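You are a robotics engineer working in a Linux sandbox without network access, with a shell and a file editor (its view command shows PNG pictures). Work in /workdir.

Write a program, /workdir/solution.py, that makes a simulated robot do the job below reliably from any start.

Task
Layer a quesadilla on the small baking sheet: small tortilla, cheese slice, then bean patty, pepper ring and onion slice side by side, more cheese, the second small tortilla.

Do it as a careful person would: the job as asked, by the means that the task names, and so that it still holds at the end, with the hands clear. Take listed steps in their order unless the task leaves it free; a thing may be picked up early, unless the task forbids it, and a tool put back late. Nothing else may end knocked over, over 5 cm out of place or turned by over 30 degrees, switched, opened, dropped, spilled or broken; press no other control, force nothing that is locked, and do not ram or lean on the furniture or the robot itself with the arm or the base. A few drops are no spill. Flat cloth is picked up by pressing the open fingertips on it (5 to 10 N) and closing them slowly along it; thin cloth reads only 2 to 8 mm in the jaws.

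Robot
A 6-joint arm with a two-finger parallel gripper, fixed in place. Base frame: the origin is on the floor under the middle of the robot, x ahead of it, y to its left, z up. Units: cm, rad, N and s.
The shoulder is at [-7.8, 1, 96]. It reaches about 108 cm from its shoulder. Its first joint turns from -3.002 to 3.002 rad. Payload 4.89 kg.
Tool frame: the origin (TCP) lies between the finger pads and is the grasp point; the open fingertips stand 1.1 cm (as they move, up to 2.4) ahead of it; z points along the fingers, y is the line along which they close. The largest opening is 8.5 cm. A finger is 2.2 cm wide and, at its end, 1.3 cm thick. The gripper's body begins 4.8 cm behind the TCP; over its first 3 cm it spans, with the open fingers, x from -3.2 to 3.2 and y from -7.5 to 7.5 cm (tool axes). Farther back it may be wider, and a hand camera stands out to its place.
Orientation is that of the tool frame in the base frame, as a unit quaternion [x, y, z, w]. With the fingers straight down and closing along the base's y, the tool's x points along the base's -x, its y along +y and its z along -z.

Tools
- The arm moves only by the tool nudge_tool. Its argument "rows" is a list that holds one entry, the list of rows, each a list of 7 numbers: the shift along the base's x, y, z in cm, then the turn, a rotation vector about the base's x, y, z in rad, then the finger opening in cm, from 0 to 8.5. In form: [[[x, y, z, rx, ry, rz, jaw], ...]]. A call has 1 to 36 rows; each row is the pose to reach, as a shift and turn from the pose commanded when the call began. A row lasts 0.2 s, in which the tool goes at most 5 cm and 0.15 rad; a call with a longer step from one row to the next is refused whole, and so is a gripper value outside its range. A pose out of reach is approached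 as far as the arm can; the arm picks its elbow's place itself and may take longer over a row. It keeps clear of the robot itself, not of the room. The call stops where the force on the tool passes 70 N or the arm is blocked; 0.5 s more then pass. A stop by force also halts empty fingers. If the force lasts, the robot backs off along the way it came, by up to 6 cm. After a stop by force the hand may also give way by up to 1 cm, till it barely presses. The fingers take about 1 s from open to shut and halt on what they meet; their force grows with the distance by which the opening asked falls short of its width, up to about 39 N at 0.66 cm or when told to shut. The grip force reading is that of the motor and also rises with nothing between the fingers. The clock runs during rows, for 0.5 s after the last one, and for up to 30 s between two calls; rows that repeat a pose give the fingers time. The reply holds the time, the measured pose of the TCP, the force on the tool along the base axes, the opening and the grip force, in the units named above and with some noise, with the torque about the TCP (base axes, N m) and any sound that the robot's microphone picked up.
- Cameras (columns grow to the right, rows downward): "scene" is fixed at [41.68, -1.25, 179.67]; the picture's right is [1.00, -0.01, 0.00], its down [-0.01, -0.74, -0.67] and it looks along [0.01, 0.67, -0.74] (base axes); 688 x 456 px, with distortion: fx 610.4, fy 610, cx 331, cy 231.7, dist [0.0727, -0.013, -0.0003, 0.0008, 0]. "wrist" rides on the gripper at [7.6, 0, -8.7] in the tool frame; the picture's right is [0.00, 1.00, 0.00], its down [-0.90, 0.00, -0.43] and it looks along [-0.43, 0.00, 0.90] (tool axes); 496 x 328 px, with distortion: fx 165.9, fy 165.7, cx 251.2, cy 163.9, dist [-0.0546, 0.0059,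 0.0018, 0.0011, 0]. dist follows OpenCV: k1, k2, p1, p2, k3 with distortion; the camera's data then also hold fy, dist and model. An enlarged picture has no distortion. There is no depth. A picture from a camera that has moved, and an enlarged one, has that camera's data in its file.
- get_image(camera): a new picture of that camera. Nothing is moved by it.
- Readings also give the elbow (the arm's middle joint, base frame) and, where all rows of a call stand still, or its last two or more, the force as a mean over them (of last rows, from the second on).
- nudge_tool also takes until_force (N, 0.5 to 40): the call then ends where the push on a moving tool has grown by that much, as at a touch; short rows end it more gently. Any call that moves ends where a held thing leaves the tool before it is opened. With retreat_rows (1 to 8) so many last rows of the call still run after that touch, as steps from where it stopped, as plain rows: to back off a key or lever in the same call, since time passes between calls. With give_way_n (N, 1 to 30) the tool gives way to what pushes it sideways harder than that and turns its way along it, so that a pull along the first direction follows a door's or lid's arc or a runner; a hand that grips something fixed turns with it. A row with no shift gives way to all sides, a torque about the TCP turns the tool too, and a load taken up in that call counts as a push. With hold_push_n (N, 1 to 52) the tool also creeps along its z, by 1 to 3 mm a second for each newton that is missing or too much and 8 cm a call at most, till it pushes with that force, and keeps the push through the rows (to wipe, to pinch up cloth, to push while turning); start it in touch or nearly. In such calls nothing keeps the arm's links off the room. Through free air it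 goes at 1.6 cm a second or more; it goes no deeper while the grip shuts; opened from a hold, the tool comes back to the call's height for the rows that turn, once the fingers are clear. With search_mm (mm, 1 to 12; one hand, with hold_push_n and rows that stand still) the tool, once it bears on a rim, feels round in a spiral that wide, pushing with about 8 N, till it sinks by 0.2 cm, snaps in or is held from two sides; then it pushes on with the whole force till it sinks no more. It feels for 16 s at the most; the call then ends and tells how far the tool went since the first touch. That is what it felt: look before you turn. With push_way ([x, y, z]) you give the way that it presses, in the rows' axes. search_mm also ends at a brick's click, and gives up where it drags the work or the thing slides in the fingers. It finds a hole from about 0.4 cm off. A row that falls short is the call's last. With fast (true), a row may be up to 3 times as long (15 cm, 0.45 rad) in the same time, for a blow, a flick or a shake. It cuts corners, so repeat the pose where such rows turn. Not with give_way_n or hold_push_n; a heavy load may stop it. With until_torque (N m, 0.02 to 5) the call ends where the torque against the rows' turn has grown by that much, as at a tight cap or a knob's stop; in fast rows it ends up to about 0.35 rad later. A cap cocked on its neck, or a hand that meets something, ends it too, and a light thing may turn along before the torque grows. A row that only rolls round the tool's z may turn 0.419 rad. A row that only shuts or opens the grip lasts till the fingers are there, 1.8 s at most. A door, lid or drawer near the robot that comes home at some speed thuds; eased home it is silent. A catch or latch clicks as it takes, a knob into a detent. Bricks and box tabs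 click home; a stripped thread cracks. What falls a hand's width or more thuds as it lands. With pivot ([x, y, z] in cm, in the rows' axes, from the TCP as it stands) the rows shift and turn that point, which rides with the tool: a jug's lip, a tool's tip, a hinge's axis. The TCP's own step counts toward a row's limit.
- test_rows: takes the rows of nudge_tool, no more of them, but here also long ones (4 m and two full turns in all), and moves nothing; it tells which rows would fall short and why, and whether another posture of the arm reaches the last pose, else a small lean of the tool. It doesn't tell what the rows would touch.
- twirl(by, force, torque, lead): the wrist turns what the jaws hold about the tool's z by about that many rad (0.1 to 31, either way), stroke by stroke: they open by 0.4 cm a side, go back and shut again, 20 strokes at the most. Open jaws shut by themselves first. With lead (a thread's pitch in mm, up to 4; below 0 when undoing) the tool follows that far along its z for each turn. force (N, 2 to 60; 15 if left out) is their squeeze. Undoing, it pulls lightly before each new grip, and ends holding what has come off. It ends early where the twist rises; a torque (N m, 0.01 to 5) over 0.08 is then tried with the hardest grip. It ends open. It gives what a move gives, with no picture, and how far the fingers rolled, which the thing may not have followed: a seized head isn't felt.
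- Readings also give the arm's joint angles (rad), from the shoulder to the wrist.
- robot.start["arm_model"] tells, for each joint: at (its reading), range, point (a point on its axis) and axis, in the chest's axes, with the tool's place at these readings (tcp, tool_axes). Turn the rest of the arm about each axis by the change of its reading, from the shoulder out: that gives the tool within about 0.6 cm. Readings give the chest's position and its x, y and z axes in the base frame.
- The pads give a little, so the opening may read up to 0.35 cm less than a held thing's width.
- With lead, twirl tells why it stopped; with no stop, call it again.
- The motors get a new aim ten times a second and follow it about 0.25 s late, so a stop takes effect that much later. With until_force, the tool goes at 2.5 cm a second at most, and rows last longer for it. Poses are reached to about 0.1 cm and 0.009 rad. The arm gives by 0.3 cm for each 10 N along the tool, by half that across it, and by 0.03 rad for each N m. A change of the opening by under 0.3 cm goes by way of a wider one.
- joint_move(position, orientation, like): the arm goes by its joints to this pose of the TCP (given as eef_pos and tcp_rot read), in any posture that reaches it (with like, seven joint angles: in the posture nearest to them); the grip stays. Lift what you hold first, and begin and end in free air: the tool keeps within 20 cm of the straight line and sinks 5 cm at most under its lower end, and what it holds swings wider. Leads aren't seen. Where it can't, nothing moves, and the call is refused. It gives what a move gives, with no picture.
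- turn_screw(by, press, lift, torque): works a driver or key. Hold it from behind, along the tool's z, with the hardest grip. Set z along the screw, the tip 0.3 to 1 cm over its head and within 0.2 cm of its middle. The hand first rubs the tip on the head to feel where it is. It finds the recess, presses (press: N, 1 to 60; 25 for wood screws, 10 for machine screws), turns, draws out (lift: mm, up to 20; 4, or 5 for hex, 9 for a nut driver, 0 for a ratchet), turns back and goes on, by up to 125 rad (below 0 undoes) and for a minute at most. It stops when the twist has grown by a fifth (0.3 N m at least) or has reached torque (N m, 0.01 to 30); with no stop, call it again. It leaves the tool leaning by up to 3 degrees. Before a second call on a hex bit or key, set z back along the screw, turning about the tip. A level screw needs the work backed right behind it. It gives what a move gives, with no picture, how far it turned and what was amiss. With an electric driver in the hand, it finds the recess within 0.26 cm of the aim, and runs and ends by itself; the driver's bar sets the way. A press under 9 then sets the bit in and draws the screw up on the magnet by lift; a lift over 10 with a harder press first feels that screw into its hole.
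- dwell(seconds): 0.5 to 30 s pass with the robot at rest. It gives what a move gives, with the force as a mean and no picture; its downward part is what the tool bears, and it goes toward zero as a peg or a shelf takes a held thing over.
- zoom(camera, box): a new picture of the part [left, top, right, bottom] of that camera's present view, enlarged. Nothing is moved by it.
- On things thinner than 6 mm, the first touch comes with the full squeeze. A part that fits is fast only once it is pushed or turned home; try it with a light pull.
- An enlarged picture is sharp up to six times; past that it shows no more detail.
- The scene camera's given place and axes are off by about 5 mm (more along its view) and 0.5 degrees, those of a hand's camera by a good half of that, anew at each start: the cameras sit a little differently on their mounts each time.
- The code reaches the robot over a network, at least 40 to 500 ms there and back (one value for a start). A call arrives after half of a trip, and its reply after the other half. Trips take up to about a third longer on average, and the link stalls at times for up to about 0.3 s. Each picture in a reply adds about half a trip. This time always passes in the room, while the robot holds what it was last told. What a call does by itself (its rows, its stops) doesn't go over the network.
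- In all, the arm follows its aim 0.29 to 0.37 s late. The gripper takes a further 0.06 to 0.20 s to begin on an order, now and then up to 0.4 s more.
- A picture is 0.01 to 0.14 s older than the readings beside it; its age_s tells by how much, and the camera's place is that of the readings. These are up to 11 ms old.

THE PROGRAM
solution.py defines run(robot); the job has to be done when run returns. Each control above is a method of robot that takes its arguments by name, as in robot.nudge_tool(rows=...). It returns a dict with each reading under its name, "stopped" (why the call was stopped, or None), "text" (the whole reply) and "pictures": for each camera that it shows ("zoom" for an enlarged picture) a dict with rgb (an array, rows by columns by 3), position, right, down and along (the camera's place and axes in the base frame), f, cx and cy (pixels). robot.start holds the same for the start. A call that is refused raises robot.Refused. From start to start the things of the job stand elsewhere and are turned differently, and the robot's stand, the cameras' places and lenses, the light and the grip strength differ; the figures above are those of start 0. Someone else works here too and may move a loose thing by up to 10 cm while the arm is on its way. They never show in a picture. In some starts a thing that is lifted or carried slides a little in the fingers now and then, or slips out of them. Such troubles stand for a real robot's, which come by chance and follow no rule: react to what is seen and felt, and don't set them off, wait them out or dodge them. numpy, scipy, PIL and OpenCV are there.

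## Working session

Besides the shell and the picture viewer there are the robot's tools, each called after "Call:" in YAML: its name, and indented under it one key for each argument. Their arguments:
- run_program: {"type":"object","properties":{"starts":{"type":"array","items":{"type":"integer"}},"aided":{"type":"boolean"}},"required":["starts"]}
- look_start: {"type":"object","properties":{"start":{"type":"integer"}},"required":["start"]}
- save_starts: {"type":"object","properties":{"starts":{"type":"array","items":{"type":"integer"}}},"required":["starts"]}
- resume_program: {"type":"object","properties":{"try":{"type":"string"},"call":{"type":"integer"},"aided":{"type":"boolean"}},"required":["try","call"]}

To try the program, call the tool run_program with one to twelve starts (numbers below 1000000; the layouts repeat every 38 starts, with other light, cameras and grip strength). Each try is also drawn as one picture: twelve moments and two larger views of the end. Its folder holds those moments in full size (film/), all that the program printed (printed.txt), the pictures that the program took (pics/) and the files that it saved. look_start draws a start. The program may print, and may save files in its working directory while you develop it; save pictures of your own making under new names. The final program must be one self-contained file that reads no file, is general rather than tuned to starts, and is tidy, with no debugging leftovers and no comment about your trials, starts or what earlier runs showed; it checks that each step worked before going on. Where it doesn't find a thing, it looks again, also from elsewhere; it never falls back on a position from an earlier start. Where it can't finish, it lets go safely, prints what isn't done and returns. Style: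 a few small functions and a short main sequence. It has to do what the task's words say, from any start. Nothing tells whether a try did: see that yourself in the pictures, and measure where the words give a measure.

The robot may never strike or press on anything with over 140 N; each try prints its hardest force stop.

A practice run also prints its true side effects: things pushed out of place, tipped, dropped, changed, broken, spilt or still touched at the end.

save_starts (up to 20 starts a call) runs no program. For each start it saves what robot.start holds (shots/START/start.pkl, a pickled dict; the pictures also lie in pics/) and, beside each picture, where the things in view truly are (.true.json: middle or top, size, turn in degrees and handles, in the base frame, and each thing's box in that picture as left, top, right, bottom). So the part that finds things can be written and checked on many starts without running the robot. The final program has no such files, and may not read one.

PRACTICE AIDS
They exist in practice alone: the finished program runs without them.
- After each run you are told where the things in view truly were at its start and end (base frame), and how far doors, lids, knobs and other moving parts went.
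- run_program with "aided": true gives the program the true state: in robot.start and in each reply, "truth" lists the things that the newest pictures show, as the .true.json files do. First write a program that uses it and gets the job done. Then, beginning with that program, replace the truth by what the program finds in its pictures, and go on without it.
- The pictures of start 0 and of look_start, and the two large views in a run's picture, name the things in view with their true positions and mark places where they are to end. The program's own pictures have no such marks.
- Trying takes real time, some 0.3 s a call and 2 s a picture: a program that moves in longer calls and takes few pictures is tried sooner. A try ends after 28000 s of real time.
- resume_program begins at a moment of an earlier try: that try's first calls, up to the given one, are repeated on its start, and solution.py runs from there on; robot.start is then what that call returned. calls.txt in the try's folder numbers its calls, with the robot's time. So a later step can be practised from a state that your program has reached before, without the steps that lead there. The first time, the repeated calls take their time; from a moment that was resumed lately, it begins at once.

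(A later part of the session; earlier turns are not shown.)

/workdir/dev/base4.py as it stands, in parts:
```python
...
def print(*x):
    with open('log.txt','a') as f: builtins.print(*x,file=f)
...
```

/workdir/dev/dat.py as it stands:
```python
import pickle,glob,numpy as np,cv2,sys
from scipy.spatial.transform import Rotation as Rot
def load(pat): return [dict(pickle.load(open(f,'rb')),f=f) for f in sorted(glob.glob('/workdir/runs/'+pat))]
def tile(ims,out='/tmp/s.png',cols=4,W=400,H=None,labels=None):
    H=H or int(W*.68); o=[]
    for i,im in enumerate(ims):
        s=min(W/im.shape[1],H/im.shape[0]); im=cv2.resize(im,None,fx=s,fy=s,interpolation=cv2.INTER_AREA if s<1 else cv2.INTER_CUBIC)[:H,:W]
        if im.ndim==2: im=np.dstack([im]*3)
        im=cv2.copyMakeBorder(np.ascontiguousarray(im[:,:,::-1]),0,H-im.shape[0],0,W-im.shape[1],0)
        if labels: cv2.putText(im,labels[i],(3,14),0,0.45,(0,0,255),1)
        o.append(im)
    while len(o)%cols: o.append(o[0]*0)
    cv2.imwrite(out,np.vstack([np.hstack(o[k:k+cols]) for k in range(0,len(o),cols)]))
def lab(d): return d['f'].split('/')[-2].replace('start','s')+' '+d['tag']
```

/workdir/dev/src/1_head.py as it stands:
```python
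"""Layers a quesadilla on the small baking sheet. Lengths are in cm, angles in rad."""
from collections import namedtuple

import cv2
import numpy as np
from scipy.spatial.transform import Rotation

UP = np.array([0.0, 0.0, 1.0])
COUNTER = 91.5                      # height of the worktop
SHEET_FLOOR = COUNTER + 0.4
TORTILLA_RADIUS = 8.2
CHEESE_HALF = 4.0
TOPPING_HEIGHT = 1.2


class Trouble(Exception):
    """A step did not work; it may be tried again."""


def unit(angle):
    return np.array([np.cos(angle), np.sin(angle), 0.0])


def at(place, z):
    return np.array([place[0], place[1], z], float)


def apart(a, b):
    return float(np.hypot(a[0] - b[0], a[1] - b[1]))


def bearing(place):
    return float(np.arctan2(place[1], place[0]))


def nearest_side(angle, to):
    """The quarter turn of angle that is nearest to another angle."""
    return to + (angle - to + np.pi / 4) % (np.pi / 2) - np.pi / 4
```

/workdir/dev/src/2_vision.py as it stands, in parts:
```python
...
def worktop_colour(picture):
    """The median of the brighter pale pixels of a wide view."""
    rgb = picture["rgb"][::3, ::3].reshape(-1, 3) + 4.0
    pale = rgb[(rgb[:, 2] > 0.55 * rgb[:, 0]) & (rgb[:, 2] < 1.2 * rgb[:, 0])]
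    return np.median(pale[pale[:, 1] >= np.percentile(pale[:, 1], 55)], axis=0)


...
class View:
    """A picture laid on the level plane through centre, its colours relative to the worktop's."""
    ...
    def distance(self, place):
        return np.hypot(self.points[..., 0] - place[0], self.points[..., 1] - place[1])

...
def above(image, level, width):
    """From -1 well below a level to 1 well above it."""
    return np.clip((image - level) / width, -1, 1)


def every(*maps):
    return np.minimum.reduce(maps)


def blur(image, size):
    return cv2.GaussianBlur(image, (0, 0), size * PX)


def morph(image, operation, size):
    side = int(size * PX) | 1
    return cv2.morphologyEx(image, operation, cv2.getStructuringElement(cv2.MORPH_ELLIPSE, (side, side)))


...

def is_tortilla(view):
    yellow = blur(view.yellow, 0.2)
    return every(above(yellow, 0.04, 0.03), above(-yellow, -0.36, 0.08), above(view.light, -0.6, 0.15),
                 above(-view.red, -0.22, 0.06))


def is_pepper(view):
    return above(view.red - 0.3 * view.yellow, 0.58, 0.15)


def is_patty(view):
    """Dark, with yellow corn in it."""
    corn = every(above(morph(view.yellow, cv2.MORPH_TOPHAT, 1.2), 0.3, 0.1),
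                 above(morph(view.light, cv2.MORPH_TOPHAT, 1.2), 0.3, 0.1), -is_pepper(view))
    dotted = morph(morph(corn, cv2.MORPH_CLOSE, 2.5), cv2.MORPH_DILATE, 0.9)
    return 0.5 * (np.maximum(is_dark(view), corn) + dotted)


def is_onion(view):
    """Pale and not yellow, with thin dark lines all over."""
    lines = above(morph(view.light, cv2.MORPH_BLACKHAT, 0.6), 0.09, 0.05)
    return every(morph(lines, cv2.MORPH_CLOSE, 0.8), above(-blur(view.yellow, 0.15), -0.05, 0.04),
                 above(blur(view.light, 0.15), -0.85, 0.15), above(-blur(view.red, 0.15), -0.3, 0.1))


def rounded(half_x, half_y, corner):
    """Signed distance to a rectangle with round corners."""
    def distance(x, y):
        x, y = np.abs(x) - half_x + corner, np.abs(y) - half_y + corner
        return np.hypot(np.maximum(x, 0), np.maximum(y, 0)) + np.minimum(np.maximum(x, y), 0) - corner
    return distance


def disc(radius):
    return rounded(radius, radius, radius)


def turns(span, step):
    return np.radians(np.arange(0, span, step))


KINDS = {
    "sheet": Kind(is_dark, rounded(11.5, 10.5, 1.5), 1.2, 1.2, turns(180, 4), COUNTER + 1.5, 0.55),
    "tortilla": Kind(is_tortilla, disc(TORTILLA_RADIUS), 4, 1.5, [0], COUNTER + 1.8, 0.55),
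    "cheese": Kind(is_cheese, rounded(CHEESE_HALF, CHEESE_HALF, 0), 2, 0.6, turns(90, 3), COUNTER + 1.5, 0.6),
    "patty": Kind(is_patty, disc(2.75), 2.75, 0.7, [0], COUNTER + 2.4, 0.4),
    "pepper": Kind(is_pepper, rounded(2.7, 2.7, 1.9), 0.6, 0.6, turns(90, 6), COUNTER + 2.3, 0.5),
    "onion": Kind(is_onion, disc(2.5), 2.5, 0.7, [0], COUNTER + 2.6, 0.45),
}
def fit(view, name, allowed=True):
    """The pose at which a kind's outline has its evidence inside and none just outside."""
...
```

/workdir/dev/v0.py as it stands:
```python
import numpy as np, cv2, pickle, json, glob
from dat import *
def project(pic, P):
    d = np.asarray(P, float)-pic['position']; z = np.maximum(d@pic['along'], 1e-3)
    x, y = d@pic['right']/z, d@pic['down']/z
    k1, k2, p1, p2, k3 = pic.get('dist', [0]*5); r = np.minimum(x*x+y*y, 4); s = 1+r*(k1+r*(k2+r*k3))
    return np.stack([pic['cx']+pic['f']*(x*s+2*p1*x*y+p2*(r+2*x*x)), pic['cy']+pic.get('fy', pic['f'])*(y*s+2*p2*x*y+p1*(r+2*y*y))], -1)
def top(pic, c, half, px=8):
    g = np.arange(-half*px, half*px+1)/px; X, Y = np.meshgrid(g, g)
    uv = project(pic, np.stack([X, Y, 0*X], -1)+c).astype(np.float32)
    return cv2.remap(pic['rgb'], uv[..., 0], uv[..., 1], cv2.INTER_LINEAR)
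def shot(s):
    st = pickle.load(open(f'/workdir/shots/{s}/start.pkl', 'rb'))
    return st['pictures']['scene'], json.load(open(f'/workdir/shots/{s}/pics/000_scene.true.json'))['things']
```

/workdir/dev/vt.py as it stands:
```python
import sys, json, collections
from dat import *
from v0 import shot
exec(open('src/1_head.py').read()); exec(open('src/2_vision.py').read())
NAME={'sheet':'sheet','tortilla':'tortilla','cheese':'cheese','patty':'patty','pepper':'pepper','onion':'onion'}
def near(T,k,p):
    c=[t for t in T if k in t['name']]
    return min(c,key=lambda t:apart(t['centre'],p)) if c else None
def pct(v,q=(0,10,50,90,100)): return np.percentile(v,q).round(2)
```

```bash
cd /workdir/dev/src; python - <<'EOF'
s=open('2_vision.py').read()
a=s.index('def is_tortilla'); b=s.index('def rounded')
s=s[:a]+'''def is_tortilla(view):
    """Pale, and more yellow than the worktop or its shadows."""
    yellow = blur(view.yellow, 0.2)
    shade = np.clip(blur(view.light, 4) - view.light, 0, 0.3)
    return every(above(yellow - shade / 4, 0.045, 0.03), above(-yellow, -0.36, 0.08),
                 above(view.light, -0.7, 0.15), above(-view.red, -0.22, 0.06))


def is_wood(view):
    return every(above(view.red, 0.2, 0.06), above(-view.light, 0.5, 0.15))


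def is_pepper(view):
    return above(view.red - 0.3 * view.yellow, 0.58, 0.15)


def is_patty(view):
    """Very dark, with yellow corn in it."""
    corn = every(above(morph(view.yellow, cv2.MORPH_TOPHAT, 1.2), 0.3, 0.1),
                 above(morph(view.light, cv2.MORPH_TOPHAT, 1.2), 0.3, 0.1))
    dotted = morph(morph(corn, cv2.MORPH_CLOSE, 2.5), cv2.MORPH_DILATE, 0.9)
    dark = np.maximum(above(-view.light, 1.05, 0.25), corn)
    return every(0.65 * dark + 0.35 * dotted, -is_pepper(view))


def is_onion(view):
    """Pale and not yellow, with thin dark lines all over."""
    lines = above(morph(view.light, cv2.MORPH_BLACKHAT, 0.4), 0.09, 0.04)
    return every(morph(lines, cv2.MORPH_CLOSE, 0.8), above(-blur(view.yellow, 0.15), -0.07, 0.04),
                 above(blur(view.light, 0.15), -0.95, 0.15), above(-blur(view.red, 0.15), -0.3, 0.1))


'''+s[b:]
s=s.replace("[0], COUNTER + 1.8, 0.55)","[0], COUNTER + 1.8, 0.35)").replace("turns(180, 4), COUNTER + 1.5, 0.55)","turns(180, 4), COUNTER + 1.5, 0.45)")
s=s.replace("turns(90, 3), COUNTER + 1.5, 0.6)","turns(90, 3), COUNTER + 1.5, 0.45)").replace("disc(2.75), 2.75, 0.7, [0], COUNTER + 2.4, 0.4)","disc(2.7), 2.7, 0.7, [0], COUNTER + 2.4, 0.42)")
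s=s.replace("rounded(2.7, 2.7, 1.9), 0.6, 0.6, turns(90, 6), COUNTER + 2.3, 0.5)","rounded(2.5, 2.5, 1.6), 0.5, 0.6, turns(90, 6), COUNTER + 2.3, 0.35)").replace("disc(2.5), 2.5, 0.7, [0], COUNTER + 2.6, 0.45)","disc(2.55), 2.55, 0.7, [0], COUNTER + 2.6, 0.4)")
open('2_vision.py','w').write(s)
EOF
cd ..; cat > /tmp/t5.py <<'EOF'
exec(open('vt.py').read())
CAM=np.array([7.6,0,-8.7])
def masked(d,W,c,half,cut=True):
    v=View(d['pic'],W,c,half)
    if cut:
        q=(v.points-d['pic']['position'])@Rot.from_quat(d['q']).as_matrix(); v.seen&=-q[...,0]<0.56*q[...,2]
    return v
R=collections.defaultdict(list)
for r in sorted(glob.glob('/workdir/runs/01[57]_*')):
    D={d['tag']:d for d in load(r.split('/')[-1]+'/d*.pkl')}; W=worktop_colour(D['sheet']['pic'])
    for tag,k in [('cheese0pre','cheese'),('cheese1pre','cheese'),('tort2pre','tortilla'),('cheese0over','sheet'),('cheese1over','sheet'),('pattyover','sheet'),('ringover','sheet'),('tort1over','sheet'),('tort2over','sheet')]:
        if '017' in r and 'tort' in tag and 'over' in tag: continue
        d=D[tag]; t=near(d['truth'],k,d['p'])
        if t is None: continue
        c=at(t['centre'],KINDS[k].top); v=masked(d,W,c,26 if k=='sheet' else 18); f=fit(v,k,v.distance(c)<11); g=fit(v,k,v.distance(c)<0.9)
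        R[tag].append((apart(f.place,c),f.quality,f.quality-g.quality))
    if '017' in r:
        for n,k in [('patty','patty'),('ring','pepper'),('onion','onion')]:
            o=[]
            for tag in ('grip','held','held2'):
                d=D[n+tag]; t=near(d['truth'],k,d['p']); M=Rot.from_quat(d['q']).as_matrix(); c=np.array(t['centre'])
                if tag=='grip': rel=(at(c,KINDS[k].top)-d['p'])@M
                c0=d['p']+M@rel; v=View(d['pic'],W,c0,6); f=fit(v,k,v.distance(c0)<2); o.append([*((f.place-c0)@M)[:2],f.quality,((c-d['p'])@M)[0],((c-d['p'])@M)[2]])
            o=np.array(o); R['slide'+n]+=[(*(o[i,:2]-o[0,:2]),o[i,2],*(o[i,3:]-o[0,3:])) for i in (1,2)]
for k,v in R.items(): v=np.array(v); print('%-12s'%k,len(v),*[pct(v[:,i],(0,50,100)) for i in range(v.shape[1])])
EOF
python - < /tmp/t5.py
```

```text
cheese0pre   12 [0.12 0.3  0.8 ] [0.45 0.46 0.48] [0. 0. 0.]
cheese1pre   12 [0.12 0.34 0.88] [0.46 0.47 0.49] [0. 0. 0.]
tort2pre     12 [0.12 0.57 1.23] [0.34 0.46 0.5 ] [0.   0.   0.02]
cheese0over  12 [0.12 1.12 2.02] [0.23 0.36 0.4 ] [0.   0.01 0.05]
cheese1over  12 [0.12 1.38 2.14] [0.23 0.35 0.4 ] [0.   0.01 0.05]
pattyover    12 [0.18 0.46 1.51] [0.22 0.36 0.43] [0.   0.   0.01]
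ringover     12 [0.28 0.66 7.3 ] [0.21 0.35 0.47] [0.   0.   0.07]
tort1over    6 [0.56 1.16 2.02] [0.23 0.24 0.27] [0.   0.01 0.01]
tort2over    6 [0.53 0.9  1.4 ] [0.24 0.25 0.32] [0.   0.01 0.04]
slidepatty   12 [-0.09  0.    0.21] [-0.17 -0.    0.1 ] [0.49 0.59 0.72] [-0.06 -0.01  0.02] [-0.03  0.03  0.08]
slidering    12 [-0.18  0.    0.27] [-0.11  0.    0.09] [0.58 0.71 0.83] [-0.08 -0.01  0.07] [-0.04 -0.    0.07]
slideonion   12 [-0.13 -0.    1.95] [-0.26 -0.05  0.2 ] [0.43 0.59 0.76] [-0.05  0.02  0.1 ] [-0.05  0.02  0.05]
```

```bash
cd /workdir/dev; ls; ls src; cat src/1_head.py; cat src/2_vision.py
```

```text
base4.py
dat.py
e1.py
e10.py
e11.py
e12.py
e13.py
e14.py
e15.py
e2.py
e3.py
e4.py
e5.py
e6.py
e7.py
e8.py
e9.py
lib.py
mk.sh
sheet.py
show.py
src
v0.py
vt.py
1_head.py
2_vision.py
"""Layers a quesadilla on the small baking sheet. Lengths are in cm, angles in rad."""
from collections import namedtuple

import cv2
import numpy as np
from scipy.spatial.transform import Rotation

UP = np.array([0.0, 0.0, 1.0])
COUNTER = 91.5                      # height of the worktop
SHEET_FLOOR = COUNTER + 0.4
TORTILLA_RADIUS = 8.2
CHEESE_HALF = 4.0
TOPPING_HEIGHT = 1.2


class Trouble(Exception):
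    """A step did not work; it may be tried again."""


def unit(angle):
    return np.array([np.cos(angle), np.sin(angle), 0.0])


def at(place, z):
    return np.array([place[0], place[1], z], float)


def apart(a, b):
    return float(np.hypot(a[0] - b[0], a[1] - b[1]))


def bearing(place):
    return float(np.arctan2(place[1], place[0]))


def nearest_side(angle, to):
    """The quarter turn of angle that is nearest to another angle."""
    return to + (angle - to + np.pi / 4) % (np.pi / 2) - np.pi / 4


# ---------------------------------------------------------------- seeing

PX = 8                              # pixels per cm in a top view
Found = namedtuple("Found", "place angle quality")
Kind = namedtuple("Kind", "evidence outline depth band angles top least")


def project(picture, points):
    """Columns and rows at which points show in a picture."""
    ray = points - np.asarray(picture["position"])
    depth = np.maximum(ray @ picture["along"], 1e-3)
    x, y = ray @ picture["right"] / depth, ray @ picture["down"] / depth
    k1, k2, p1, p2, k3 = picture.get("dist", [0] * 5)
    r = np.minimum(x * x + y * y, 4)
    scale = 1 + r * (k1 + r * (k2 + r * k3))
    x, y = (x * scale + 2 * p1 * x * y + p2 * (r + 2 * x * x),
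            y * scale + 2 * p2 * x * y + p1 * (r + 2 * y * y))
    return picture["cx"] + picture["f"] * x, picture["cy"] + picture.get("fy", picture["f"]) * y


def worktop_colour(picture):
    """The median of the brighter pale pixels of a wide view."""
    rgb = picture["rgb"][::3, ::3].reshape(-1, 3) + 4.0
    pale = rgb[(rgb[:, 2] > 0.55 * rgb[:, 0]) & (rgb[:, 2] < 1.2 * rgb[:, 0])]
    return np.median(pale[pale[:, 1] >= np.percentile(pale[:, 1], 55)], axis=0)


def grid(half):
    steps = np.arange(-int(half * PX), int(half * PX) + 1) / PX
    return np.meshgrid(steps, steps)


class View:
    """A picture laid on the level plane through centre, its colours relative to the worktop's."""

    def __init__(self, picture, white, centre, half):
        x, y = grid(half)
        self.points = np.dstack([x, y, 0 * x]) + centre
        column, row = (a.astype(np.float32) for a in project(picture, self.points))
        rows, columns = picture["rgb"].shape[:2]
        self.seen = (column > 0) & (column < columns - 1) & (row > 0) & (row < rows - 1)
        rgb = cv2.remap(picture["rgb"], column, row, cv2.INTER_LINEAR, None, cv2.BORDER_REPLICATE)
        red, green, blue = cv2.split(np.log((rgb + 4.0) / white).astype(np.float32))
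        self.light, self.red, self.yellow = green, red - green, green - blue

    def distance(self, place):
        return np.hypot(self.points[..., 0] - place[0], self.points[..., 1] - place[1])

    def sample(self, image, points):
        column, row = ((points[..., i] - self.points[0, 0, i]) * PX for i in (0, 1))
        return cv2.remap(image.astype(np.float32), column.astype(np.float32), row.astype(np.float32),
                         cv2.INTER_LINEAR, None, cv2.BORDER_REPLICATE)


def above(image, level, width):
    """From -1 well below a level to 1 well above it."""
    return np.clip((image - level) / width, -1, 1)


def every(*maps):
    return np.minimum.reduce(maps)


def blur(image, size):
    return cv2.GaussianBlur(image, (0, 0), size * PX)


def morph(image, operation, size):
    side = int(size * PX) | 1
    return cv2.morphologyEx(image, operation, cv2.getStructuringElement(cv2.MORPH_ELLIPSE, (side, side)))


def is_dark(view):
    return every(above(-view.light, 0.6, 0.15), above(-view.red, -0.3, 0.1))


def is_cheese(view):
    return every(above(view.yellow, 0.36, 0.12), above(view.red, 0.12, 0.06),
                 above(0.7 * view.yellow - view.red, 0, 0.05))


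def is_tortilla(view):
    """Pale, and more yellow than the worktop or its shadows."""
    yellow = blur(view.yellow, 0.2)
    shade = np.clip(blur(view.light, 4) - view.light, 0, 0.3)
    return every(above(yellow - shade / 4, 0.045, 0.03), above(-yellow, -0.36, 0.08),
                 above(view.light, -0.7, 0.15), above(-view.red, -0.22, 0.06))


def is_wood(view):
    return every(above(view.red, 0.2, 0.06), above(-view.light, 0.5, 0.15))


def is_pepper(view):
    return above(view.red - 0.3 * view.yellow, 0.58, 0.15)


def is_patty(view):
    """Very dark, with yellow corn in it."""
    corn = every(above(morph(view.yellow, cv2.MORPH_TOPHAT, 1.2), 0.3, 0.1),
                 above(morph(view.light, cv2.MORPH_TOPHAT, 1.2), 0.3, 0.1))
    dotted = morph(morph(corn, cv2.MORPH_CLOSE, 2.5), cv2.MORPH_DILATE, 0.9)
    dark = np.maximum(above(-view.light, 1.05, 0.25), corn)
    return every(0.65 * dark + 0.35 * dotted, -is_pepper(view))


def is_onion(view):
    """Pale and not yellow, with thin dark lines all over."""
    lines = above(morph(view.light, cv2.MORPH_BLACKHAT, 0.4), 0.09, 0.04)
    return every(morph(lines, cv2.MORPH_CLOSE, 0.8), above(-blur(view.yellow, 0.15), -0.07, 0.04),
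                 above(blur(view.light, 0.15), -0.95, 0.15), above(-blur(view.red, 0.15), -0.3, 0.1))


def rounded(half_x, half_y, corner):
    """Signed distance to a rectangle with round corners."""
    def distance(x, y):
        x, y = np.abs(x) - half_x + corner, np.abs(y) - half_y + corner
        return np.hypot(np.maximum(x, 0), np.maximum(y, 0)) + np.minimum(np.maximum(x, y), 0) - corner
    return distance


def disc(radius):
    return rounded(radius, radius, radius)


def turns(span, step):
    return np.radians(np.arange(0, span, step))


KINDS = {
    "sheet": Kind(is_dark, rounded(11.5, 10.5, 1.5), 1.2, 1.2, turns(180, 4), COUNTER + 1.5, 0.45),
    "tortilla": Kind(is_tortilla, disc(TORTILLA_RADIUS), 4, 1.5, [0], COUNTER + 1.8, 0.35),
    "cheese": Kind(is_cheese, rounded(CHEESE_HALF, CHEESE_HALF, 0), 2, 0.6, turns(90, 3), COUNTER + 1.5, 0.45),
    "patty": Kind(is_patty, disc(2.7), 2.7, 0.7, [0], COUNTER + 2.4, 0.42),
    "pepper": Kind(is_pepper, rounded(2.5, 2.5, 1.6), 0.5, 0.6, turns(90, 6), COUNTER + 2.3, 0.35),
    "onion": Kind(is_onion, disc(2.55), 2.55, 0.7, [0], COUNTER + 2.6, 0.4),
}


def fit(view, name, allowed=True):
    """The pose at which a kind's outline has its evidence inside and none just outside."""
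    kind = KINDS[name]
    evidence = (kind.evidence(view) * view.seen).astype(np.float32)
    x, y = grid(17 if name == "sheet" else 10)
    best = Found(None, 0.0, -1.0)
    for angle in kind.angles:
        cos, sin = np.cos(angle), np.sin(angle)
        distance = kind.outline(cos * x + sin * y, cos * y - sin * x)
        inside = (distance <= 0) & (distance > -kind.depth)
        outside = (distance > 0) & (distance < kind.band)
        kernel = (inside / inside.sum() - outside / outside.sum()) / 2
        score = cv2.filter2D(evidence, -1, kernel.astype(np.float32), borderType=cv2.BORDER_CONSTANT) * allowed
        peak = np.unravel_index(score.argmax(), score.shape)
        if score[peak] > best.quality:
            best = Found(view.points[peak], float(angle), float(score[peak]))
    return best


def tortilla_rim(view, centre):
    """Points round a tortilla, where brightness and yellowness fall off most sharply."""
    angles, radii = turns(360, 3), np.arange(5, 11, 0.05)
    rays = np.array([unit(angle) for angle in angles])
    level = np.clip(view.light + view.yellow, -0.6, 1)
    polar = view.sample(level, centre + rays[:, None] * radii[:, None])
    fall = -np.gradient(cv2.GaussianBlur(polar, (0, 0), 2, sigmaY=1), axis=1)
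    reach = radii[(fall * np.exp(-((radii - TORTILLA_RADIUS) / 2) ** 2)).argmax(axis=1)]
    reach = np.median([np.roll(reach, k) for k in range(-3, 4)], axis=0)
    return centre + rays * reach[:, None]
```

```bash
cd /workdir/dev; cat lib.py; cat base4.py; cat e15.py; cat mk.sh
```

```text
import numpy as np, cv2, time
from scipy.spatial.transform import Rotation as Rot

def frame(yaw, tilt=0.0, lean=0.0):
    """Fingers down, camera towards the robot's side of heading yaw."""
    return Rot.from_euler('z', yaw) * Rot.from_euler('y', -lean) * Rot.from_euler('x', tilt) * Rot.from_quat([0, 1, 0, 0])

def edge_frame(heading, pitch, side=1):
    """Fingers point along heading, pitch below level; they close in the upright plane."""
    h = np.array([np.cos(heading), np.sin(heading), 0]); up = np.array([0, 0, 1.0])
    z = h*np.cos(pitch) - up*np.sin(pitch)
    y = side*(h*np.sin(pitch) + up*np.cos(pitch))
    return Rot.from_matrix(np.c_[np.cross(y, z), y, z])

class Arm:
    def __init__(s, robot):
        s.r = robot; s.jaw = min(8.5, robot.start['finger_gap']); s.take(robot.start); s.n = 0
        s.truth = robot.start.get('truth')
    def take(s, rep):
        s.rep = rep
        if 'eef_pos' in rep:
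            s.p = np.array(rep['eef_pos'], float); s.R = Rot.from_quat(rep['tcp_rot'])
        if rep.get('truth'): s.truth = rep['truth']
        return rep
    def path(s, poses, v=4.0, w=0.12, hold=0, **kw):
        pts = []; p0, R0, j0 = s.p, s.R, s.jaw
        for p, R, j in poses:
            p = p0 if p is None else np.array(p, float); R = R0 if R is None else R; j = j0 if j is None else j
            rv = (R*R0.inv()).as_rotvec()
            n = max(1, int(np.ceil(max(np.linalg.norm(p-p0)/v, np.linalg.norm(rv)/w))))
            for k in range(1, n+1):
                pts.append((p0+(p-p0)*k/n, Rot.from_rotvec(rv*k/n)*R0, j0+(j-j0)*k/n))
            p0, R0, j0 = p, R, j
        pts += [pts[-1]]*hold
        while pts:
            part, pts = pts[:36], pts[36:]
            rows = [[*map(float, p-s.p), *map(float, (R*s.R.inv()).as_rotvec()), float(np.clip(j, 0, 8.5))] for p, R, j in part]
            rep = s.take(s.r.nudge_tool(rows=[rows], **kw)); s.jaw = part[-1][2]
            if rep['stopped']: break
        return rep
    def go(s, p=None, R=None, jaw=None, **kw):
        return s.path([(p, R, jaw)], **kw)
    def by(s, d, **kw):
        return s.go(s.p+np.array(d), **kw)
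    def grip(s, jaw, n=1, **kw):
        rows = [[0, 0, 0, 0, 0, 0, float(s.jaw+(jaw-s.jaw)*(k+1)/n)] for k in range(n)]
        s.jaw = jaw
        return s.take(s.r.nudge_tool(rows=[rows], **kw))
    def say(s, tag):
        r = s.rep
        print(tag, 't', r['time'], 'p', r['eef_pos'], 'F', r['contact_force'], 'T', r['wrist_torque'], 'gap', r['finger_gap'], 'ff', r['finger_force'], r['stopped'])
    def things(s, name):
        t = s.truth['things'] if isinstance(s.truth, dict) else s.truth
        return [x for x in t if name in x['name']]
    def zoom(s, P, size=14, cam='scene', tag=None):
        c = s.r.start['pictures']['scene'] if cam == 'scene' else None
        d = np.array(P)-c['position']; zc = d@c['along']
        u, v = c['cx']+c['f']*(d@c['right'])/zc, c['cy']+c['f']*(d@c['down'])/zc
        h = c['f']*size/zc
        box = [max(0, u-h), max(0, v-h*.66), min(688, u+h), min(456, v+h*.66)]
        rep = s.r.zoom(camera=cam, box=[int(b) for b in box])
        if rep.get('truth'): s.truth = rep['truth']
        return rep

def tr(a, name):
    for t in a.things(name): print('   ', t['name'], t['centre'], t.get('corners', ''), t.get('top_z', ''))
def unit(h): return np.array([np.cos(h), np.sin(h), 0.0])
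Z = np.array([0, 0, 1.0])
def at(p, z): return np.array([p[0], p[1], z], float)
TIP = 2.4
def tcp_for(E, R): return np.array(E) - TIP*R.as_matrix()[:, 2]
def tip_of(a): return a.p + TIP*a.R.as_matrix()[:, 2]

import pickle, builtins
def print(*x):
    with open('log.txt','a') as f: builtins.print(*x,file=f)
CAM = np.array([7.6, 0, -8.7]); TOP = 91.5
def tipoff(g): return 2.43-5.7*(1-np.sqrt(1-((g/2-0.59)/5.7)**2))
def reach_ok(p, R, margin=1.5):
    z = R.as_matrix()[:, 2]; W = np.array(p)-24.2*z-[6, 0, 96]
    rho = np.hypot(*W[:2]); az = np.arctan2(W[1], W[0])-np.arcsin(13.3/rho)
    n = unit(az+np.pi/2); ax = np.cross(z, n); ax /= np.linalg.norm(ax)
    if ax@unit(az) < 0: ax = -ax
    return np.linalg.norm(W-13.3*n-10*ax) < 81.7-margin
def leaned(p, yaw, lean):
    az = np.arctan2(p[1], p[0]-6)
    return Rot.from_rotvec(-lean*unit(az+np.pi/2))*frame(yaw)
def snap(a, tag, P=None, r=12):
    if P is None: rep = a.r.get_image(camera='wrist')
    else:
        M = a.R.as_matrix(); q = (np.array([np.array(P)+unit(t)*r for t in np.arange(0, 6.28, .4)])-a.p)@M-CAM
        d = np.maximum(q@[-0.43, 0, 0.903], 1); u = 251+166*q[:, 1]/d; v = 164+166*(q@[-0.903, 0, -0.43])/d
        rep = a.r.zoom(camera='wrist', box=[int(max(0, u.min())), int(max(0, v.min())), int(min(496, u.max())), int(min(328, v.max()))])
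    a.truth = rep['truth']; a.n += 1
    pickle.dump(dict(tag=tag, pic=list(rep['pictures'].values())[0], truth=rep['truth'], p=a.p, q=a.R.as_quat(), gap=a.rep['finger_gap'], P=P, r=r), open(f'd{a.n:02d}_{tag}.pkl', 'wb'))
    for t in rep['truth']:
        k = t['name']
        if 'size' in t:
            if k in a.seen and np.linalg.norm(np.array(a.seen[k])-t['centre']) > 0.5: print('  moved', tag, k, a.seen[k], t['centre'], t['tilt'])
            a.seen[k] = t['centre']
def look(a, tag, P, yaw, dist=26, r=12, jaw=None):
    for lean in np.arange(0, 0.7, 0.05):
        R = leaned(P, yaw, lean); p = np.array(P)-R.apply(dist*np.array([-0.12, 0, 0.993])+CAM)
        if reach_ok(p, R): break
    a.go(p, R, jaw); snap(a, tag, P, r)
def near(a, name, P): return min(a.things(name), key=lambda t: np.linalg.norm(np.array(t['centre'])-P))
def cen(t): return np.array(t['centre'])
def edge_grip(a, tag, edge, h, depth, top, pitch=np.radians(45), g=2.2):
    u = unit(h); R = edge_frame(h, pitch, 1); y = R.as_matrix()[:, 1]
    P = tcp_for(at(edge+u*depth, TOP+1.0)+y*g/2, R)
    a.go(P-u*2.5+Z*6, R, g); a.go(P-u*2.5+Z*0.6, v=2); snap(a, tag+'pre', edge+u*4, 10)
    a.by(-Z*1.5, v=0.2, until_force=2.5); a.say('counter'); print('  counter at', a.p[2]-P[2]+TOP+0.08)
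    P[2] = a.p[2]+0.12
    a.path([(at(a.p, P[2]), None, None), (P, None, None)], v=0.5, until_force=4); a.say('in')
    a.go(tcp_for(at(edge+u*(depth+0.1), top+0.2), R), jaw=0.6, v=0.15); a.grip(0); a.say('shut')
def lay(a, tag, far, h, length, z0, zend, ahead, hang):
    u = unit(h); R = edge_frame(h, a.pitch, 1)
    a.go(tcp_for(at(far-u*ahead+u*0.7, z0+hang+1.2), R), R, v=2); snap(a, tag+'over', at(far-u*length/2, z0), 15); tr(a, tag[:4]); a.say('over')
    a.path([(tcp_for(at(far-u*ahead, z0+hang-0.5), R), None, None), (tcp_for(at(far-u*length, zend), R), None, None)], v=0.8); a.say('laid')
def scoop(a, edge, h, top):
    u = unit(h); R = edge_frame(h, np.radians(45), 1); y = R.as_matrix()[:, 1]; g = 2.0
    def P(d, z, g=g): return tcp_for(at(edge+u*d, z)+y*g/2, R)
    a.go(P(-1.5, 99), R, g); a.go(P(-1.5, 93), v=2)
    a.by(-Z*1.5, v=0.2, until_force=2.5); z = 92.18+a.p[2]-P(0, 92.18)[2]
    a.path([(P(-1.2, z+0.12), None, None), (P(0.25, z+0.12), None, None), (P(0.6, z+0.9), None, None), (P(0.8, z+1.7), None, None), (P(1.6, z+2.1), None, None)], v=0.2)
    snap(a, 'under', edge, 5)
    a.go(P(1.6, z+2.1, 0.5), jaw=0.5, v=0.2); a.grip(0); a.say('shut')
def drape(a, tag, C, h, z0, pts):
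    u = unit(h); far = C+u*8.2
    P = []
    for x, z, p in pts:
        R = edge_frame(h, np.radians(p), 1); P.append((tcp_for(at(far-u*x, z0+z), R), R, None))
    a.path(P[:1], v=2, w=0.08); a.say('hang'); print('ERR', (a.p-P[0][0]).round(1), round((a.R*P[0][1].inv()).magnitude(),2), a.rep['joint angles']); snap(a, tag+'over'); tr(a, tag[:4]); a.zoom(at(far-u*3, z0+7), 14)
    a.path(P[1:4], v=0.8, w=0.05); a.zoom(at(far-u*3, z0+7), 14)
    a.path(P[4:], v=0.8, w=0.05); a.say('laid'); print('ERR', (a.p-P[-1][0]).round(1), round((a.R*P[-1][1].inv()).magnitude(),2), a.rep['joint angles'])
    a.go(a.p+(u+Z)*0.45, jaw=1.5, v=0.2); a.by(-u*2.2+Z*0.8, v=0.5); a.by(Z*8)
def slide(a, c, H, off, d, F, v):
    u = unit(H); R = edge_frame(H, np.radians(70)); g = c+u*off
    a.go(tcp_for(at(g, 97), R), R, 0.4); a.go(tcp_for(at(g, 94.6), R))
    a.by([0, 0, -2.5], v=0.1, until_force=min(F, 1.5)); z = a.p[2]; f0 = a.rep['contact_force'][2]
    a.by(u*d, v=v, hold_push_n=F, push_way=[0, 0, -1]); z1 = a.p[2]; f1 = a.rep['contact_force'][2]
    a.by(Z*4); snap(a, 's'); return round(z, 2), round(z1, 2), f0, f1
def run(robot):
    a = Arm(robot); a.seen = {}
    S = cen(a.things('sheet')[0]); c = cen(a.things('tortilla')[-1]); c0 = cen(a.things('tortilla')[0])
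    H = np.radians(a.things('sheet')[0]['yaw']+90); u = unit(H); side = H-np.pi/2; v = unit(H+np.pi/2)
    h = H; w = unit(h); n = unit(h+np.pi/2)
    look(a, 'stack', c, side, 24, 12)
    slide(a, c, H, -3, -(1.15+(c-c0)@u), 2, 0.2)
    look(a, 'slid', c, side, 24, 12, 8.5); T = a.things('tort')
    print('bottom', cen(T[0])-c0, 'top', cen(T[-1])-c); c = cen(T[-1])
    scoop(a, c-u*8.15, H, 93.3)
    a.path([(a.p+Z*4+u*1, None, None), (a.p+Z*18+u*5, None, None)], v=1.5); a.say('lift'); a.pitch = np.radians(45); snap(a, 'held')
    drape(a, 'tort1', S, h, 91.9, [(-6.5, 17.5, 45), (-6, 15.5, 45), (-2, 14.7, 45), (2, 13.6, 45), (6, 11.6, 45), (9.5, 7.8, 45), (14.3, 2.5, 45)])
    look(a, 'laid1', at(S, 92), side, 30, 15, 8.5); t = near(a, 'tortilla', S); T = cen(t); S2 = cen(a.things('sheet')[0])
    print('OFF', round((T-S)@w, 1), round((T-S)@n, 1), 'top', t['top_z'], 'sheet', S2-S)
    look(a, 'tort2', c0, side, 24, 12); c = cen(near(a, 'tortilla', c0))
    edge_grip(a, 'tort2', c-u*8.2, H, 1.5, 93.3)
    a.path([(a.p+Z*4+u*1, None, None), (a.p+Z*18+u*6, None, None)], v=1.5); a.say('lift'); snap(a, 'held2')
    drape(a, 'tort2', T, h, 91.9, [(-6.5, 17.5, 45), (-6, 15.5, 45), (-2, 14.7, 45), (2, 13.6, 45), (6, 11.6, 45), (9.5, 7.8, 45), (14.3, 2.5, 45)])
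    look(a, 'end', at(T, 93), side, 30, 15, 8.5)
    t = max([t for t in a.things('tort') if np.linalg.norm(cen(t)-T)<8], key=lambda t:t['centre'][2]); d = cen(t)-T
    print('OFF top', round(d@w, 1), round(d@n, 1), t['top_z'], 'sheet', cen(a.things('sheet')[0])-S)
#!/bin/bash
cat /workdir/dev/lib.py "$@" > /workdir/solution.py
```

```bash
cd /workdir/dev; cat e12.py; cat vt.py; cat dat.py; cat show.py
```

```text
def scoop(a, edge, h, top):
    u = unit(h); R = edge_frame(h, np.radians(45), 1); y = R.as_matrix()[:, 1]; g = 2.0
    def P(d, z, g=g): return tcp_for(at(edge+u*d, z)+y*g/2, R)
    a.go(P(-1.5, 99), R, g); a.go(P(-1.5, 93), v=2)
    a.by(-Z*1.5, v=0.2, until_force=2.5); z = 92.18+a.p[2]-P(0, 92.18)[2]
    a.path([(P(-1.2, z+0.12), None, None), (P(0.25, z+0.12), None, None), (P(0.6, z+0.9), None, None), (P(0.8, z+1.7), None, None), (P(1.6, z+2.1), None, None)], v=0.2)
    snap(a, 'under', edge, 5)
    a.go(P(1.6, z+2.1, 0.5), jaw=0.5, v=0.2); a.grip(0); a.say('shut')
def drape(a, tag, C, h, z0, pts):
    u = unit(h); far = C+u*8.2
    P = []
    for x, z, p in pts:
        R = edge_frame(h, np.radians(p), 1); P.append((tcp_for(at(far-u*x, z0+z), R), R, None))
    a.path(P[:1], v=2, w=0.08); a.say('hang'); print('ERR', (a.p-P[0][0]).round(1), round((a.R*P[0][1].inv()).magnitude(),2), a.rep['joint angles']); snap(a, tag+'over'); tr(a, tag[:4]); a.zoom(at(far-u*3, z0+7), 14)
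    a.path(P[1:3], v=0.8, w=0.05); a.zoom(at(far-u*3, z0+7), 14)
    a.path(P[3:], v=0.8, w=0.05); a.say('laid'); print('ERR', (a.p-P[-1][0]).round(1), round((a.R*P[-1][1].inv()).magnitude(),2), a.rep['joint angles'])
    a.go(a.p+(u+Z)*0.45, jaw=1.5, v=0.2); a.by(-u*2.2+Z*0.8, v=0.5); a.by(Z*8)
def run(robot):
    a = Arm(robot); a.seen = {}
    pos = {k: cen(a.things(k)[-1]) for k in ['tortilla', 'sheet', 'patty', 'ring', 'onion']}
    chs = [cen(t) for t in a.things('cheese')]
    S = cen(a.things('sheet')[0]); c = cen(a.things('tortilla')[-1]); c0 = cen(a.things('tortilla')[0])
    H = np.radians(a.things('sheet')[0]['yaw']+90); u = unit(H); side = H-np.pi/2; v = unit(H+np.pi/2)
    look(a, 'cal0', chs[0], side, 22, 9); look(a, 'cal1', chs[0], H, 22, 9)
    look(a, 'sheet', S, side, 36, 17)
    look(a, 'stack', c, side, 24, 12)
    R = edge_frame(H, np.radians(90)); g = c-u*2
    a.go(tcp_for(at(g, 101), R), R, 0.4); a.go(tcp_for(at(g, 95), R))
    a.by([0, 0, -2.5], v=0.2, until_force=2)
    a.by(-u*(1.05+(c-c0)@u), v=0.2, hold_push_n=2, push_way=[0, 0, -1])
    a.by(Z*4)
    look(a, 'slid', c, side, 24, 12, 8.5); T = a.things('tort')
    print('bottom', cen(T[0])-c0, 'top', cen(T[-1])-c); c = cen(T[-1])
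    scoop(a, c-u*8.15, H, 93.3)
    a.path([(a.p+Z*4+u*1, None, None), (a.p+Z*18+u*5, None, None)], v=1.5); a.say('lift'); a.pitch = np.radians(45); snap(a, 'held')
    drape(a, 'tort1', S, side, 91.9, [(0, 16.8, 105), (0.6, 14.0, 105), (4.8, 11.5, 95), (10, 6.8, 65), (14.5, 2.6, 45)])
    look(a, 'laid1', at(S, 92), side, 30, 15, 8.5); t = near(a, 'tortilla', S); T = cen(t); S2 = cen(a.things('sheet')[0])
    print('OFF', round((T-S)@u, 1), round((T-S)@v, 1), 'top', t['top_z'], 'sheet', S2-S)
    def cheese(i, T, z0, zend):
        look(a, f'cheese{i}', chs[i], side, 24, 11); t = near(a, 'cheese', chs[i]); c = cen(t); k = np.array(t['corners'])
        mids = (k+np.roll(k, 1, 0))/2; e = mids[np.argmin(mids@u)]; h = np.arctan2(*(c-e)[1::-1])
        edge_grip(a, f'cheese{i}', e, h, 1.0, 93.0)
        a.path([(a.p+Z*3+unit(h)*0.5, None, None), (a.p+Z*9+unit(h)*2, None, None)], v=1.5); a.say('lift'); snap(a, f'cheese{i}held')
        a.pitch = np.radians(45)
        lay(a, f'cheese{i}', T+u*4.4, H, 7.1, z0, zend, 2.3, 6.3)
        a.go(a.p+(u+Z)*0.45, jaw=1.5, v=0.2); a.by(-u*2+Z*0.4, v=0.5); a.by(Z*5)
        look(a, f'laidcheese{i}', at(T, z0), side, 28, 14, 8.5); t = near(a, 'cheese', T+Z*3*i); C = cen(t); print('OFF cheese', round((C-T)@u, 1), round((C-T)@v, 1), t['top_z'], t['corners']); tr(a,'tort')
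        return C
    C = cheese(0, T, 92.1, 93.5)
    for k, spot, yaw in [('patty', u*2.3+v*2.95, H), ('ring', u*2.3-v*3.0, side), ('onion', -u*2.8, H)]:
        P = pos[k]; az = np.arctan2(P[1], P[0]-6)
        look(a, k, P, az, 22, 11, 7.2); t = a.things(k)[0]; P = cen(t)
        for lean in np.arange(0, 0.7, 0.04):
            R = leaned(P, az, lean)
            if reach_ok(P+Z*6, R): break
        dz = 0.2+1.1*np.sin(lean)
        E = at(P, t['foot_top_z'][0]+dz); zt = R.as_matrix()[:, 2]
        a.go(E-zt*2.03+Z*4.5, R); snap(a, k+'pre', P, 8); P2 = cen(a.things(k)[0]); E[:2] = P2[:2]
        a.go(E-zt*2.03+Z*4.5); a.go(E-zt*2.03, v=1, until_force=5); a.say('down')
        a.grip(t['size'][1]-0.55); a.say('grip'); snap(a, k+'grip', P, 8); a.by(Z*5, v=1.5); a.say('lift'); snap(a, k+'held', P+Z*5, 8)
        R = Rot.from_euler('z', yaw-az)*R; zt = R.as_matrix()[:, 2]
        a.go(at(C+spot, 98)-zt*2.03, R, v=3); snap(a, k+'over', at(C, 92.3), 14); snap(a, k+'held2', at(C+spot, 98-dz+0.6), 8)
        a.go(at(C+spot, 92.3+0.9+dz)-zt*2.03, v=1); a.say('set'); snap(a, k+'set', at(C, 92.3), 14); print(a.things(k)[0])
        a.grip(t['size'][1]+0.9, n=4); a.by(Z*5, v=1.5)
        look(a, 'laid'+k, at(C, 93), yaw, 26, 13); tr(a,'tort'); print('OFF', k, (cen(a.things(k)[0])-C-spot).round(1), a.things(k)[0]['foot_top_z'], (cen(near(a, 'cheese', C))-C).round(1))
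    cheese(1, C, 93.5, 94.9)
    look(a, 'tort2', pos['tortilla'], side, 24, 12); c = cen(near(a, 'tortilla', pos['tortilla']))
    edge_grip(a, 'tort2', c-u*8.2, H, 1.5, 93.3)
    a.path([(a.p+Z*4+u*1, None, None), (a.p+Z*17+u*6, None, None)], v=1.5); a.say('lift'); snap(a, 'held2')
    drape(a, 'tort2', T, side, 92.1, [(0, 17.5, 105), (0.6, 14.0, 105), (4.8, 11.8, 95), (10, 7.2, 65), (14.5, 2.6, 45)])
    look(a, 'end', at(T, 93), side, 30, 15, 8.5); tr(a, 'tort'); tr(a, 'cheese')
    t = max([t for t in a.things('tort') if np.linalg.norm(cen(t)-T)<8], key=lambda t:t['centre'][2]); d = cen(t)-T
    print('OFF top', round(d@u, 1), round(d@v, 1), t['top_z'], 'sheet', cen(a.things('sheet')[0])-S)
    a.zoom(T, 13)
import sys, json, collections
from dat import *
from v0 import shot
exec(open('src/1_head.py').read()); exec(open('src/2_vision.py').read())
NAME={'sheet':'sheet','tortilla':'tortilla','cheese':'cheese','patty':'patty','pepper':'pepper','onion':'onion'}
def near(T,k,p):
    c=[t for t in T if k in t['name']]
    return min(c,key=lambda t:apart(t['centre'],p)) if c else None
def pct(v,q=(0,10,50,90,100)): return np.percentile(v,q).round(2)
import pickle,glob,numpy as np,cv2,sys
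from scipy.spatial.transform import Rotation as Rot
def load(pat): return [dict(pickle.load(open(f,'rb')),f=f) for f in sorted(glob.glob('/workdir/runs/'+pat))]
def tile(ims,out='/tmp/s.png',cols=4,W=400,H=None,labels=None):
    H=H or int(W*.68); o=[]
    for i,im in enumerate(ims):
        s=min(W/im.shape[1],H/im.shape[0]); im=cv2.resize(im,None,fx=s,fy=s,interpolation=cv2.INTER_AREA if s<1 else cv2.INTER_CUBIC)[:H,:W]
        if im.ndim==2: im=np.dstack([im]*3)
        im=cv2.copyMakeBorder(np.ascontiguousarray(im[:,:,::-1]),0,H-im.shape[0],0,W-im.shape[1],0)
        if labels: cv2.putText(im,labels[i],(3,14),0,0.45,(0,0,255),1)
        o.append(im)
    while len(o)%cols: o.append(o[0]*0)
    cv2.imwrite(out,np.vstack([np.hstack(o[k:k+cols]) for k in range(0,len(o),cols)]))
def lab(d): return d['f'].split('/')[-2].replace('start','s')+' '+d['tag']
import sys,glob,json,os
from dat import *
run=sys.argv[1]; ims=[];L=[]
for r in sorted(glob.glob(f'/workdir/runs/{run}_*')):
  s=r.split('start')[1]
  print(s,[l.strip()[:32] for l in open(r+'/log.txt') if 'OFF' in l],[l[:22] for l in open(r+'/log.txt') if 'ERR' in l and max(abs(float(x)) for x in l[5:l.index(']')].split())>0.4])
  fs=[f for f in sorted(glob.glob(r+'/pics/*zoom.json')) if json.load(open(f))['position'][2]>150]
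  for f in fs[:4]: ims.append(cv2.imread(f.replace('json','png'))[:,:,::-1]); L.append(str(s))
  for d in load(f'{run}_start{s}/d*laid1.pkl')+load(f'{run}_start{s}/d*end.pkl'): ims.append(d['pic']['rgb']); L.append(lab(d))
tile(ims,cols=6,W=230,labels=L)
```

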